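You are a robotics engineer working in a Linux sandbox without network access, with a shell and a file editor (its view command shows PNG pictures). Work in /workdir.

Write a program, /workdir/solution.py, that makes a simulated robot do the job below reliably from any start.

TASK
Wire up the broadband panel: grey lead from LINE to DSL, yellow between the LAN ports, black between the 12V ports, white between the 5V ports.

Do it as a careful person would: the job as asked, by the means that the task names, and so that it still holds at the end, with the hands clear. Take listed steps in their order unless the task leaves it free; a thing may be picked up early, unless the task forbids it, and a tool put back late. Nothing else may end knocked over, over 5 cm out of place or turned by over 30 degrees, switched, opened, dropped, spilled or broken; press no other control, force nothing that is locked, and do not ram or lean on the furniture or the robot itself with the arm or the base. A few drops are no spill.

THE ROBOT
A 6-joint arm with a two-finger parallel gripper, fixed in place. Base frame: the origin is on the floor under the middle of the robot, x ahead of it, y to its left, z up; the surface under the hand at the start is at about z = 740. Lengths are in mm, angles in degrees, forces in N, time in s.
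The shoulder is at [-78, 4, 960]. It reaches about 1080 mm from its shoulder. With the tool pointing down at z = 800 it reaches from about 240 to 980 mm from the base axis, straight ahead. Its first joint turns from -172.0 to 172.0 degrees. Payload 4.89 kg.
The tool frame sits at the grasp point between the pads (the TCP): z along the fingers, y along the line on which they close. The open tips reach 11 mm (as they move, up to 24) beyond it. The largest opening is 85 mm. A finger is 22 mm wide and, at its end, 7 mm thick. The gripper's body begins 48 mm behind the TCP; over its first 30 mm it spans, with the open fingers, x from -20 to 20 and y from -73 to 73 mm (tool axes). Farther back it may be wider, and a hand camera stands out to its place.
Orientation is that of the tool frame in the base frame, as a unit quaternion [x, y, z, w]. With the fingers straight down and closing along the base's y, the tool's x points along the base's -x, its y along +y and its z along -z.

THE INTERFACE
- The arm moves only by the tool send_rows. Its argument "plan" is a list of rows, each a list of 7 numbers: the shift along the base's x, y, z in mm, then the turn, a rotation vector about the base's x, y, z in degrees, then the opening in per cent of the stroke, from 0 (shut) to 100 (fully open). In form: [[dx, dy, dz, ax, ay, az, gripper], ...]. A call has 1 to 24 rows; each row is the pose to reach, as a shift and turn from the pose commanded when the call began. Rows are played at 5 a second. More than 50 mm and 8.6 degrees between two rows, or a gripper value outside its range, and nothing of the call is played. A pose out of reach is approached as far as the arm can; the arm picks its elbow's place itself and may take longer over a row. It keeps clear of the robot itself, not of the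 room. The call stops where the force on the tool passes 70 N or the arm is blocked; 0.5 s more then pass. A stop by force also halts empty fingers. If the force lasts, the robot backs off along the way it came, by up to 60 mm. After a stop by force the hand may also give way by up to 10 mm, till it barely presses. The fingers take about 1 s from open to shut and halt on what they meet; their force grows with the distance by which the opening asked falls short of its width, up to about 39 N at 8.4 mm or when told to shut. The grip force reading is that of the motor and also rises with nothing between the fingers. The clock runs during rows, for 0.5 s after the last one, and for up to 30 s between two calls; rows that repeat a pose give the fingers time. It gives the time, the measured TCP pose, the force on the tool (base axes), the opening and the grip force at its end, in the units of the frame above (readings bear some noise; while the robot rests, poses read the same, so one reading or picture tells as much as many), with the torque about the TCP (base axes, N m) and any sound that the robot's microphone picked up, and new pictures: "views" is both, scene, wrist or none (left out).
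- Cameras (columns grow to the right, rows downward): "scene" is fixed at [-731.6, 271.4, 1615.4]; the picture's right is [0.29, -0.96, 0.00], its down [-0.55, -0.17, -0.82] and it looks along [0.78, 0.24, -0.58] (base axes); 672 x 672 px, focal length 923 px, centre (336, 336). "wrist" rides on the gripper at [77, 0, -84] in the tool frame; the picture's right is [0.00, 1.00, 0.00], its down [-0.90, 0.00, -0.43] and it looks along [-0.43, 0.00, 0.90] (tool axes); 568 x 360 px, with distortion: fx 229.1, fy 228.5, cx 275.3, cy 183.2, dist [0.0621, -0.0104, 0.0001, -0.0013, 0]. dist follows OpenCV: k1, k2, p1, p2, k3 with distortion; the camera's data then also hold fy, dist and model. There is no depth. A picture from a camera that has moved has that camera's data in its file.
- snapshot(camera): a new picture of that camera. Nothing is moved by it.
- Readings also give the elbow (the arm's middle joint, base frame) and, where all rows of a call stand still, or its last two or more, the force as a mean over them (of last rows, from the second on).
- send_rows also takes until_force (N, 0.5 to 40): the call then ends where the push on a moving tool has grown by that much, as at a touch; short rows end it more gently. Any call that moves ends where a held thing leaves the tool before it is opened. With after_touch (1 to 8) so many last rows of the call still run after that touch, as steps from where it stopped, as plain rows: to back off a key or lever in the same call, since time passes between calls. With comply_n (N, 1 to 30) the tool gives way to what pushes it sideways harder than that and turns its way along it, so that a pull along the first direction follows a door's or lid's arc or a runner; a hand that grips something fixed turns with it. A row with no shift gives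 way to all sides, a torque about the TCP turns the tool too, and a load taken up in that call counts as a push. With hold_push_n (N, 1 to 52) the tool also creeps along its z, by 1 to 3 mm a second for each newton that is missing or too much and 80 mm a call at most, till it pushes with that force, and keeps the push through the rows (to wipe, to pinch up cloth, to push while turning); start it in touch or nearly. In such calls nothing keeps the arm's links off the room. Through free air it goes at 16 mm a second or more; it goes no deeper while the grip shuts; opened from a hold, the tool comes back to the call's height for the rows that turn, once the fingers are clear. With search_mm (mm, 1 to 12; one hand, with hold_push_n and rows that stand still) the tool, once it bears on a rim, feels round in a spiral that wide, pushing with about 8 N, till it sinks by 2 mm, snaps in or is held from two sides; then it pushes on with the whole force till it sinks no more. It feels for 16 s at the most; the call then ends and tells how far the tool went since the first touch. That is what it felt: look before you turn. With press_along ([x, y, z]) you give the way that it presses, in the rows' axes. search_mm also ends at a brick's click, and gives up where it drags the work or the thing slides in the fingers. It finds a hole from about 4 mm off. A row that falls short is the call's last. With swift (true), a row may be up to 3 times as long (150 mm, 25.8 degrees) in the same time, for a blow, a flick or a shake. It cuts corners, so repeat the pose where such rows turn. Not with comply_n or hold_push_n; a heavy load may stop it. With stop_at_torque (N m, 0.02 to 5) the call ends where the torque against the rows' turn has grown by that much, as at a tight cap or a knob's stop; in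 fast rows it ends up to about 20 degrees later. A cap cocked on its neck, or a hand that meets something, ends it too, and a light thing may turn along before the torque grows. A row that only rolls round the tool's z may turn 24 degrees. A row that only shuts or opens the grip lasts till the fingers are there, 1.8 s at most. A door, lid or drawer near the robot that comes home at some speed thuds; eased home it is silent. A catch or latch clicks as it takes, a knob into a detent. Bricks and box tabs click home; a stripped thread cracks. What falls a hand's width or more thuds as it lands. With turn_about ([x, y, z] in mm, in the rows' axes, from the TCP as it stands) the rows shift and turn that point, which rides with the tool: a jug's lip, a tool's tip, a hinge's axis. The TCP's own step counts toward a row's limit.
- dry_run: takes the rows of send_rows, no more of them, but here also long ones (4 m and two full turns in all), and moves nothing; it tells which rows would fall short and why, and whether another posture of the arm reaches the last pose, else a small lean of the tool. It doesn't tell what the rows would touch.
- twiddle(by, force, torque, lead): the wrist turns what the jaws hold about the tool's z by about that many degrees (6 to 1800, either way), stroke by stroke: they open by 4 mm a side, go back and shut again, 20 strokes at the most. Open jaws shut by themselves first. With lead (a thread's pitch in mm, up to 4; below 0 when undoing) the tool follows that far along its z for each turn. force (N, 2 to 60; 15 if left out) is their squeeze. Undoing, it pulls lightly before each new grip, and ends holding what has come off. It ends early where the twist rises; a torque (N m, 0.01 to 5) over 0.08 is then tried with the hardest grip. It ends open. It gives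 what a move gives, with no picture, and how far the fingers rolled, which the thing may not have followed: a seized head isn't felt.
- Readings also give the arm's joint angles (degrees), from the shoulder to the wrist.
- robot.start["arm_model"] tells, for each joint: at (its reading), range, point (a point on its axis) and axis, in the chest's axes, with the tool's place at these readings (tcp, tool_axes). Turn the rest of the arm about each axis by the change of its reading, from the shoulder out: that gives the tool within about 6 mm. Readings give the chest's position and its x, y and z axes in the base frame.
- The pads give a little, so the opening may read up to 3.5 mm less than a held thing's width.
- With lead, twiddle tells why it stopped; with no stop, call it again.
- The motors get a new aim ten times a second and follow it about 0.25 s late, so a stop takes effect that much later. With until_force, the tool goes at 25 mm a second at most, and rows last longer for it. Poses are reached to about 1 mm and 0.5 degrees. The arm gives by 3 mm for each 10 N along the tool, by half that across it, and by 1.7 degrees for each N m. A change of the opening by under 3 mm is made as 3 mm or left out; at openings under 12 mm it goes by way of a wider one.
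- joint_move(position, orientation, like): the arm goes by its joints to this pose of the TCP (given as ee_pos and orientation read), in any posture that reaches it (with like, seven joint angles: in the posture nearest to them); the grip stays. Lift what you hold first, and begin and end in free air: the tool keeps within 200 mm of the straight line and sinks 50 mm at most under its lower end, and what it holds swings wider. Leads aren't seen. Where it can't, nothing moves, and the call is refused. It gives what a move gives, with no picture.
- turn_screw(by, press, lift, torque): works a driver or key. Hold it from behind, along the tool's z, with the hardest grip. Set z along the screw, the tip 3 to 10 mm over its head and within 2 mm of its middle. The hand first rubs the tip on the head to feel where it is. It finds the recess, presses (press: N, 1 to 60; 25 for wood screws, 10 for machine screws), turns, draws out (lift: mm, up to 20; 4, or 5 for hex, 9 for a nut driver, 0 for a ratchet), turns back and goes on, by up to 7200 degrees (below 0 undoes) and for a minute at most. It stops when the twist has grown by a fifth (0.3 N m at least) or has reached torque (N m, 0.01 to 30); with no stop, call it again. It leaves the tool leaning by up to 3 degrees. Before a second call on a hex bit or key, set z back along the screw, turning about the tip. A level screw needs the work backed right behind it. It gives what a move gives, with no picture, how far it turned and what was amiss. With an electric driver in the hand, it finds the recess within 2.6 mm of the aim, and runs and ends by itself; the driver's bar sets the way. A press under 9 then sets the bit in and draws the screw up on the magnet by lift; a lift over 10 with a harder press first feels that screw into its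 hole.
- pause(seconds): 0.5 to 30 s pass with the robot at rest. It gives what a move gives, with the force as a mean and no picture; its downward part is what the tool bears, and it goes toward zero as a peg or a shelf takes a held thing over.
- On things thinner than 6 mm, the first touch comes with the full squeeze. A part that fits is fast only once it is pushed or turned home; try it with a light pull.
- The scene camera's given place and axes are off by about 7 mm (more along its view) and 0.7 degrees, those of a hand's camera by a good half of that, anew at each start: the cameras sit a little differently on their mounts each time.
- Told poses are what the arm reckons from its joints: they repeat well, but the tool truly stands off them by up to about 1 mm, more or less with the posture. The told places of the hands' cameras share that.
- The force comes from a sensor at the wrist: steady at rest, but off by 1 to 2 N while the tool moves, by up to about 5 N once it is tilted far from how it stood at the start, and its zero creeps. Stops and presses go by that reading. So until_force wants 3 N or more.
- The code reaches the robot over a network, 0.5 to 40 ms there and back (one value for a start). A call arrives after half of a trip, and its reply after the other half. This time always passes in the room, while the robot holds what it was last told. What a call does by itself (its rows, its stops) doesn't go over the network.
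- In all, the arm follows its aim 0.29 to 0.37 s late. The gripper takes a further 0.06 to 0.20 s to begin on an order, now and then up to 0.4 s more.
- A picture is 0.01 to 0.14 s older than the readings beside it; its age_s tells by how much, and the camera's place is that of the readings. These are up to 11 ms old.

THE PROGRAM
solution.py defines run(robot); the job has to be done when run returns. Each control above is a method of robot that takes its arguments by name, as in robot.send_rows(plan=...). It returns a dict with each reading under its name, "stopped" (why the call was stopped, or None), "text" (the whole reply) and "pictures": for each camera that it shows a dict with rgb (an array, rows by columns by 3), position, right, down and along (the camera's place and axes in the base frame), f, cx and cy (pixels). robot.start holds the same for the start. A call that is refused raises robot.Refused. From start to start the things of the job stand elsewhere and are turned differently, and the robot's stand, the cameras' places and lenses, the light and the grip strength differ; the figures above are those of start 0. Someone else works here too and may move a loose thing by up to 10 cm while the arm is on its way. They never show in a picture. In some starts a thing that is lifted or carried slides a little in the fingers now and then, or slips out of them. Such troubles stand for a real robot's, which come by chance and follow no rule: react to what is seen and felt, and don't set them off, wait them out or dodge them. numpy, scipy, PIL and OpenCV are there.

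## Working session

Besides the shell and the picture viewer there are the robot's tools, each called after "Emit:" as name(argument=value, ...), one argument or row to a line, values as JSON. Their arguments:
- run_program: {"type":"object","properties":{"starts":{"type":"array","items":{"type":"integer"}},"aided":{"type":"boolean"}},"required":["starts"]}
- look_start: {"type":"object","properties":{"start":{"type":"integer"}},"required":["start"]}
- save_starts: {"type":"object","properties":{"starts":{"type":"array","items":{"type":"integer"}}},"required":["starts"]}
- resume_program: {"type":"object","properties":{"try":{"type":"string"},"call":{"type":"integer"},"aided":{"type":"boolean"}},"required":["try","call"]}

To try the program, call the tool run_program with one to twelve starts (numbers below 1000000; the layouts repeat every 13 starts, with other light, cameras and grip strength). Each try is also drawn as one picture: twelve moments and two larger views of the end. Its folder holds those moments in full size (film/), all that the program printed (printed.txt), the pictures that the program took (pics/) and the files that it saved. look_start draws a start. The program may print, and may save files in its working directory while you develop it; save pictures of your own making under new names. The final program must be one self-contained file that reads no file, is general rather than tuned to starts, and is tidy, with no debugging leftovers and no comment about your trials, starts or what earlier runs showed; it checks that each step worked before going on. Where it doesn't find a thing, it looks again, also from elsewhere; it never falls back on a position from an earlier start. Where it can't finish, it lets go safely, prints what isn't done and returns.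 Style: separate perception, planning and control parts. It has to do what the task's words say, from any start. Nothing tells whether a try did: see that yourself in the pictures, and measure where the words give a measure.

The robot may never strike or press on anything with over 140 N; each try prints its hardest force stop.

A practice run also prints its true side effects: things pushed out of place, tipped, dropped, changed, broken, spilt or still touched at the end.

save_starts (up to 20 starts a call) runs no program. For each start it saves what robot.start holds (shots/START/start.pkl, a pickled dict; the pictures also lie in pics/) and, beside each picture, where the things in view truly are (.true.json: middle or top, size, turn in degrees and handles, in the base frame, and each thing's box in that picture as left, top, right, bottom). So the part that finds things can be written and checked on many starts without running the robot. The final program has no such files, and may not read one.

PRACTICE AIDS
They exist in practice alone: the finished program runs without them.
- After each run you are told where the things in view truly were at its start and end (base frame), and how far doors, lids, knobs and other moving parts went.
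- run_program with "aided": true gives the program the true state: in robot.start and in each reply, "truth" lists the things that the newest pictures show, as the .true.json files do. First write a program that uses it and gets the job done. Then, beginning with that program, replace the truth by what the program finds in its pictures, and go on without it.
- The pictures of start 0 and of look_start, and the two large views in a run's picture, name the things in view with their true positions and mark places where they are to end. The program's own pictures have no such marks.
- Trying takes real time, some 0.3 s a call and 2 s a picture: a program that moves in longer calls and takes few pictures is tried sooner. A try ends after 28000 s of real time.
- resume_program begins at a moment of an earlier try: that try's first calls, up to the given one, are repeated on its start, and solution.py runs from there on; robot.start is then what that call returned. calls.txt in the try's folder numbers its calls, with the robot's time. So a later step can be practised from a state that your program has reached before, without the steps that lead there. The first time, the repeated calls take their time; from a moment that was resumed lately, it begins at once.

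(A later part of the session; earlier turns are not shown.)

View /tmp/o.png

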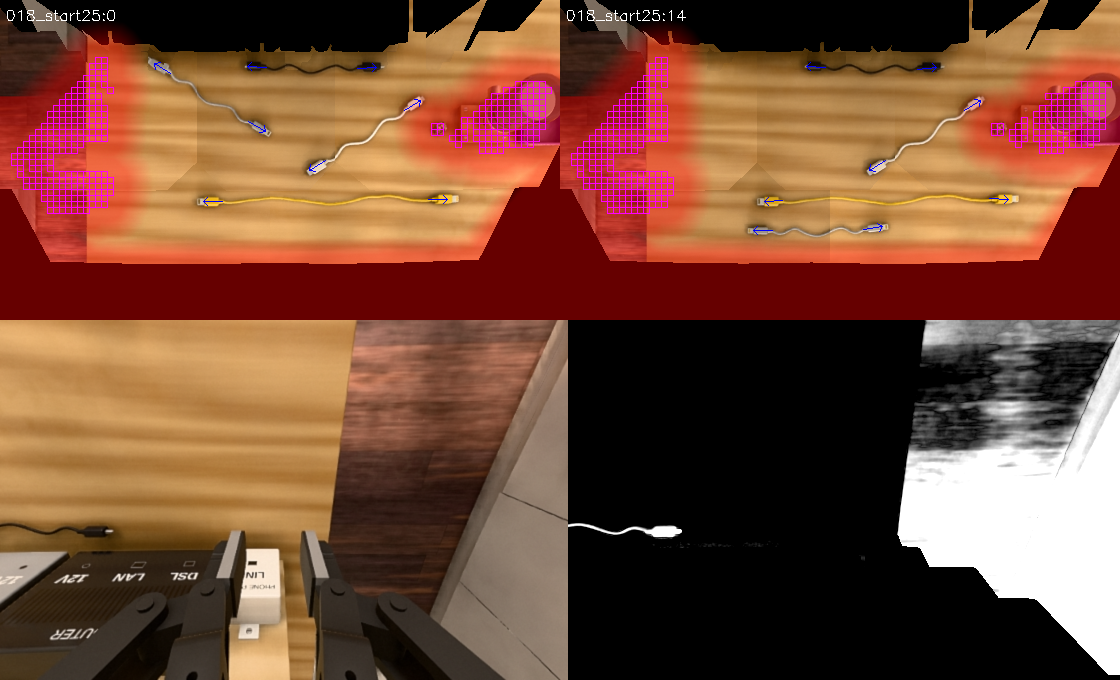

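```bash
cd /workdir/dev; ls; wc -l src/*
```

```text
__pycache__
ba.pkl
brief.sh
build.sh
cal.pkl
common.py
crop.py
e1.py
e2.py
e3.py
e4.py
e5.py
e6.py
e7.py
geo.py
hooks.py
light.pkl
load.py
lv.py
mont.py
src
src_v1
src_v2
sub.py
t_ba.py
t_c.py
t_d.py
t_d2.py
t_f.py
t_fing.py
t_h.py
t_joint.py
t_joint2.py
t_k.py
t_l.py
t_o.py
t_p.py
t_panel.py
t_q.py
t_s.py
  232 src/a_model.py
  144 src/b_view.py
  188 src/c_panel.py
  352 src/d_plugs.py
  400 src/e_plan.py
  430 src/f_control.py
 1746 total
```

```bash
cd /workdir/dev; cat src/a_model.py src/b_view.py
```

```text
"""Wire up the broadband panel: grey, yellow, black and white lead, in this order.

Lengths are in mm, angles in degrees and forces in N. Once the panel is found, all geometry is
in the panel frame: the origin is on the table under the middle of the boxes' fronts, x points
into the panel, y to the left and z up.
"""
import copy
import itertools
from dataclasses import dataclass, replace
from functools import cached_property, lru_cache

import cv2
import numpy as np
from scipy.optimize import least_squares
from scipy.spatial.transform import Rotation

# ----------------------------------------------------------------------------------------------
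# The shapes of the things
# ----------------------------------------------------------------------------------------------

TABLE_HEIGHT = 740.0
PORT_HEIGHT = 62.3
BOX_BOTTOM, BOX_DEPTH = 32.0, 42.0
BODY_LENGTH, BODY_HEIGHT, BODY_RADIUS = 28.0, 13.0, 2.7
TAIL_END = 38.0
PAD_HALF_WIDTH = 11.0
CAMERA_PLACE = np.array([77.0, 0.0, -84.0])


@dataclass(frozen=True)
class Kind:
    """A kind of plug: the width of its body and the length, width and height of its tip."""
    width: float
    tip: tuple
    round: bool = False
    contacts: bool = False


PHONE = Kind(14.0, (11.0, 10.0, 6.0), contacts=True)
NETWORK = Kind(16.0, (13.0, 12.0, 8.0), contacts=True)
BARREL = Kind(14.0, (10.0, 5.5, 5.5), round=True)
USB = Kind(16.0, (9.0, 11.4, 3.0))
MICRO = Kind(14.0, (6.0, 6.8, 1.8))


@dataclass(frozen=True)
class Port:
    """A socket: its place along the panel, its opening, and whether it has a bright rim."""
    name: str
    y: float
    kind: Kind
    hole: tuple
    rim: bool


@dataclass(frozen=True, eq=False)
class Lead:
    """A lead: its colour, its look and range of brightness in pictures, the distance between its plugs'
    middles when it lies straight, and its two ports, the left one first."""
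    colour: str
    look: str
    lightness: tuple
    span: float
    ports: tuple

    @property
    def kinds(self):
        return tuple(dict.fromkeys(port.kind for port in self.ports))

    def side(self, port):
        """1 if its other port lies to the left of this one, -1 if to the right."""
        return -1 if port is self.ports[0] else 1


LEADS = GREY, YELLOW, BLACK, WHITE = (
    Lead("grey", "pale", (0.68, 1.13), 232.0,
         (Port("LINE", 238.0, PHONE, (10.6, 7.6), False), Port("DSL", 158.0, PHONE, (10.6, 7.6), True))),
    Lead("yellow", "yellow", (0.5, 2.0), 460.0,
         (Port("router LAN", 96.0, NETWORK, (12.7, 9.2), True), Port("receiver LAN", -238.0, NETWORK, (12.7, 9.2), True))),
    Lead("black", "black", (0.0, 0.62), 232.0,
         (Port("router 12V", 34.0, BARREL, (6.3, 6.3), True), Port("power unit 12V", -37.0, BARREL, (6.3, 6.3), False))),
    Lead("white", "pale", (0.95, 2.0), 232.0,
         (Port("power unit 5V", -93.0, USB, (12.8, 5.3), False), Port("receiver 5V", -166.0, MICRO, (8.6, 3.2), True))),
)
PORTS = tuple(port for lead in LEADS for port in lead.ports)

# The boxes on the board: left edge, right edge, top, and how they look.
BOXES = ((271.0, 203.0, 116.0, "pale"), (190.0, 3.0, 166.0, "dark"),
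         (-12.0, -117.0, 131.0, "pale"), (-132.0, -272.0, 140.0, "blue"))
PANEL_SOLIDS = tuple(((0.0, right, BOX_BOTTOM), (BOX_DEPTH, left, top)) for left, right, top, _ in BOXES) + (
    ((BOX_DEPTH, -292.0, 0.0), (BOX_DEPTH + 14.0, 292.0, 205.0)),
    ((BOX_DEPTH, -292.0, 0.0), (BOX_DEPTH + 90.0, 292.0, 14.0)))


def finger_reach(opening):
    """How far the finger tips reach beyond the TCP."""
    return float(np.interp(opening, (0, 14, 30, 45, 60, 85), (24.5, 24.4, 23.7, 22.0, 19.0, 11.0)))


def hand_solids(opening):
    """The hand and the wrist as boxes (low corner, high corner) in the tool frame; the fingers come first."""
    half, tip = opening / 2, finger_reach(opening)
    knuckle = 63.0 + opening / 8
    finger = [(11, half, half + 7.5, tip - 38, tip),
              (9, half, half + 13, tip - 22, tip - 6),
              (13, half, half + 19, tip - 42, tip - 22),
              (19, max(half - 12, 0), half + 32, tip - 56, tip - 42),
              (20, 0, (half + 32 + knuckle) / 2, -52, tip - 56),
              (20, 0, knuckle, -96, -52)]
    solids = [((-x, min(s * a, s * b), low), (x, max(s * a, s * b), high))
              for x, a, b, low, high in finger for s in (-1, 1)]
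    return solids + [((-30, -40, -100), (30, 40, -70)), ((-39, -39, -150), (39, 39, -100)),
                     ((-46, -46, -295), (46, 46, -150)), ((40, -20, -135), (106, 20, -76))]


# ----------------------------------------------------------------------------------------------
# Geometry
# ----------------------------------------------------------------------------------------------

UP = np.array([0.0, 0.0, 1.0])


def turn(heading=0.0, pitch=0.0, roll=0.0):
    """The axes of a thing whose x points at this heading, raised by pitch and rolled about itself."""
    (a, b, c), (p, q, r) = (wave(np.radians([heading, pitch, roll])) for wave in (np.cos, np.sin))
    return (np.array([[a, -p, 0], [p, a, 0], [0, 0, 1]]) @ np.array([[b, 0, -q], [0, 1, 0], [q, 0, b]])
            @ np.array([[1, 0, 0], [0, c, -r], [0, r, c]]))


def wrap(angle):
    return (angle + 180.0) % 360.0 - 180.0


def bearing(start, end):
    return np.degrees(np.arctan2(end[1] - start[1], end[0] - start[0]))


def corners(low, high):
    return np.array(list(itertools.product(*zip(low, high))), float)


def ramp(value, low, high):
    """0 at low, 1 at high, linear in between."""
    return np.clip((value - low) / (high - low), 0.0, 1.0)


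@dataclass(frozen=True, eq=False)
class Frame:
    """A frame within another one: its origin, and its axes as columns."""
    origin: np.ndarray
    axes: np.ndarray

    def outward(self, points):
        return np.asarray(points, float) @ self.axes.T + self.origin

    def inward(self, points):
        return (np.asarray(points, float) - self.origin) @ self.axes


@dataclass(frozen=True, eq=False)
class Pose:
    """A pose of the tool. The fingers point down, leaning by tilt toward the heading, with the
    camera behind them; roll leans them about the heading."""
    point: np.ndarray
    heading: float = 0.0
    tilt: float = 0.0
    roll: float = 0.0

    @cached_property
    def frame(self):
        axes = turn(self.heading, 0.0, self.roll) @ turn(0.0, self.tilt) @ np.diag([-1.0, 1.0, -1.0])
        return Frame(np.asarray(self.point, float), axes)

    def shifted(self, shift):
        return replace(self, point=self.frame.origin + shift)

    def backed(self, distance):
        """Drawn back along the fingers."""
        return self.shifted(-distance * self.frame.axes[:, 2])

    def placing(self, tool_point, where):
        """This attitude, placed so that a point given in the tool frame comes to lie at where."""
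        return replace(self, point=np.asarray(where, float) - self.frame.axes @ tool_point)

    def way_to(self, other, stride, angle):
        """The poses on the straight way to another one, at most this far and this angle apart."""
        start, end = (np.r_[pose.point, pose.heading, pose.tilt, pose.roll] for pose in (self, other))
        count = max(np.linalg.norm((end - start)[:3]) / stride, np.linalg.norm((end - start)[3:]) / angle, 1)
        return [Pose(row[:3], *row[3:]) for row in np.linspace(start, end, int(np.ceil(count)) + 1)[1:]]


def along(waypoints, stride, angle):
    """The poses on the way through these waypoints, without the first one."""
    return [pose for start, end in zip(waypoints, waypoints[1:]) for pose in start.way_to(end, stride, angle)]


@dataclass(frozen=True, eq=False)
class Plug:
    """A plug as seen: the middle of its body's front face, and the way it points."""
    lead: Lead
    kind: Kind
    point: np.ndarray
    heading: float
    pitch: float = 0.0
    roll: float = 0.0
    score: float = 0.0

    @cached_property
    def frame(self):
        return Frame(np.asarray(self.point, float), turn(self.heading, self.pitch, self.roll))

    @property
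    def middle(self):
        return self.frame.outward([-BODY_LENGTH / 2, 0, 0])

    @property
    def tail(self):
        return self.frame.outward([-TAIL_END, 0, 0])

    def solids(self, margin=0.0):
        """Its body, tip and tail as boxes in its own frame."""
        length, width, height = self.kind.tip
        boxes = ((-BODY_LENGTH, 0, self.kind.width, BODY_HEIGHT), (0, length, width, height), (-TAIL_END, 0, 8, 8))
        return [(np.array([rear, -wide / 2, -high / 2]) - margin, np.array([front, wide / 2, high / 2]) + margin)
                for rear, front, wide, high in boxes]

    def changed(self, step):
        """Shifted by step[:3] along its own axes, and turned about its middle by step[3:6]."""
        turned = replace(self, heading=self.heading + step[3], pitch=self.pitch + step[4], roll=self.roll + step[5])
        return replace(turned, point=self.middle + self.frame.axes @ step[:3] + turned.frame.axes[:, 0] * BODY_LENGTH / 2)


# ----------------------------------------------------------------------------------------------
# Perception: pictures
# ----------------------------------------------------------------------------------------------

def sample(image, pixels):
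    """The image's values at these pixel places, interpolated."""
    flat = np.asarray(pixels, np.float32).reshape(-1, 2)
    padded = np.concatenate([flat, np.zeros((-len(flat) % 1024, 2), np.float32)]).reshape(-1, 1024, 2)
    values = cv2.remap(image, padded, None, cv2.INTER_LINEAR, borderMode=cv2.BORDER_REPLICATE)
    return values.reshape((-1,) + image.shape[2:])[:len(flat)].reshape(np.shape(pixels)[:-1] + image.shape[2:])


def blur(image, sigma):
    return cv2.GaussianBlur(image.astype(np.float32), (0, 0), sigma)


def grow(mask, radius):
    disc = cv2.getStructuringElement(cv2.MORPH_ELLIPSE, (2 * radius + 1, 2 * radius + 1))
    return cv2.dilate(mask.astype(np.uint8), disc) > 0


class Camera:
    """A picture with its camera's place, axes (as rows: right, down, along) and lens."""

    def __init__(self, picture):
        self.rgb = np.ascontiguousarray(picture["rgb"])
        self.centre = np.array(picture["position"], float)
        u, _, vt = np.linalg.svd(np.array([picture["right"], picture["down"], picture["along"]], float))
        self.axes = u @ vt
        self.lens = np.array([[picture["f"], 0, picture["cx"]], [0, picture.get("fy", picture["f"]), picture["cy"]], [0, 0, 1.0]])
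        self.dist = np.array(picture.get("dist", np.zeros(5)), float)

    def posed(self, centre, axes):
        other = copy.copy(self)
        other.centre, other.axes = centre, axes
        return other

    def mounted(self, mount):
        """Corrected by the mount's error: a shift along and a turn about the camera's own axes."""
        return self.posed(self.centre + mount[:3] @ self.axes,
                          Rotation.from_rotvec(mount[3:], degrees=True).as_matrix() @ self.axes)

    def within(self, frame):
        return self.posed(frame.inward(self.centre), self.axes @ frame.axes)

    def project(self, points):
        local = (np.asarray(points, float) - self.centre) @ self.axes.T
        depth = np.maximum(local[..., 2], 1e-3)
        x, y = local[..., 0] / depth, local[..., 1] / depth
        k1, k2, p1, p2, k3 = self.dist
        r2 = np.minimum(x * x + y * y, 3.0)
        radial = 1 + r2 * (k1 + r2 * (k2 + r2 * k3))
        u = x * radial + 2 * p1 * x * y + p2 * (r2 + 2 * x * x)
        v = y * radial + 2 * p2 * x * y + p1 * (r2 + 2 * y * y)
        return np.stack([u * self.lens[0, 0] + self.lens[0, 2], v * self.lens[1, 1] + self.lens[1, 2]], -1)

    def shows(self, pixels, margin=0):
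        size = np.array(self.rgb.shape[1::-1]) - 1
        return ((pixels >= margin) & (pixels <= size - margin)).all(-1)

    def rays(self, pixels):
        flat = cv2.undistortPoints(np.asarray(pixels, float).reshape(-1, 1, 2), self.lens, self.dist).reshape(-1, 2)
        rays = np.c_[flat, np.ones(len(flat))] @ self.axes
        return rays / np.linalg.norm(rays, axis=1, keepdims=True)

    def meets(self, pixels, height):
        """Where these pixels' rays come down to a height; far off if they don't."""
        rays = self.rays(pixels)
        return self.centre + rays * ((height - self.centre[2]) / np.minimum(rays[:, 2:], -1e-3))

    def outline(self, solids, frame=None):
        """The pixels that these boxes cover."""
        mask = np.zeros(self.rgb.shape[:2], np.uint8)
        for low, high in solids:
            points = np.array(list(itertools.product(*np.linspace(low, high, 5).T)))
            points = points if frame is None else frame.outward(points)
            points = points[(points - self.centre) @ self.axes[2] > 8.0]
            if len(points) > 2:
                hull = cv2.convexHull(np.rint(self.project(points).clip(-3000, 3000) * 8).astype(np.int32))
                cv2.fillConvexPoly(mask, hull, 1, shift=3)
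        return mask > 0


class View:
    """A wrist picture in the panel frame, with its colours told apart from the table's."""

    def __init__(self, camera, tool, opening):
        self.camera = camera
        self.clear = ~grow(camera.outline(hand_solids(opening)[:-2], tool) | camera.outline(PANEL_SOLIDS), 2)

    @cached_property
    def table(self):
        """The colour that the bare table has at each pixel."""
        rgb = self.camera.rgb.astype(np.float32) + 8.0
        soft = np.log(blur(rgb, 1.0))
        warm = self.clear & (soft[..., 0] - soft[..., 2] > 0.3) & (soft[..., 1] > 4.2)
        relative = soft - np.median(soft[warm if warm.sum() > 500 else self.clear], axis=0)
        red, green, blue = np.moveaxis(relative, -1, 0)
        table = (abs(blue - 1.8 * green) < 0.2 + 0.3 * abs(green)) & (green - red < 0.085) & (green > -1.5)
        weight = (self.clear & ~grow(~table, 2)).astype(np.float32)[..., None]
        total, count = 0.0, 1e-9
        for sigma, share in ((5, 1.0), (14, 0.3), (60, 0.01)):
            total = total + share * blur(rgb * weight, sigma)
            count = count + share * blur(weight, sigma)[..., None]
        return np.maximum(total / count, 8.0)

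    def brightness(self, channel, nearby):
        """Each pixel's value over the table's, for which the table nearby counts with this share."""
        local = self.table[..., channel]
        table = local ** nearby * np.median(local[self.clear]) ** (1 - nearby)
        return blur((self.camera.rgb[..., channel] + 8.0) / table, 0.6)

    @cached_property
    def lightness(self):
        return self.brightness(0, 0.3)

    @cached_property
    def looks(self):
        """How much each pixel has each lead's look, and any look but the table's, from 0 to 1."""
        red, green, blue = np.moveaxis(blur((self.camera.rgb + 8.0) / self.table, 0.6), -1, 0)
        cool, light = ramp((blue - red) / (blue + red), 0.05, 0.22), self.brightness(1, 0.15)
        looks = {"black": np.maximum(ramp(red, 0.72, 0.42), cool * ramp(light, 0.4, 0.3)),
                 "yellow": ramp(np.minimum(green ** 1.5, green) - blue, 0.1, 0.4),
                 "pale": cool * ramp(light, 0.35, 0.55)}
        return {**looks, "any": np.max([*looks.values(), cool], axis=0)}

    def read(self, image, points, hidden=None):
        """The image's values at these points; NaN where the hand, the panel or a given mask hides them."""
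        pixels = self.camera.project(points)
        clear = self.clear if hidden is None else self.clear & ~hidden
        seen = self.camera.shows(pixels, 1) & (sample(clear.view(np.uint8), pixels) > 0)
        return np.where(seen, sample(image.astype(np.float32, copy=False), pixels), np.nan)


def agreed(readings, quorum=1):
    """The least of several views' readings, and 0 where too few of the views have one."""
    known = np.isfinite(readings)
    return np.where(known.sum(axis=0) >= quorum, np.where(known, readings, 1.0).min(axis=0), 0.0)


def grid(xs, ys, zs):
    return np.stack(np.meshgrid(xs, ys, zs, indexing="ij"), -1).astype(float)
```

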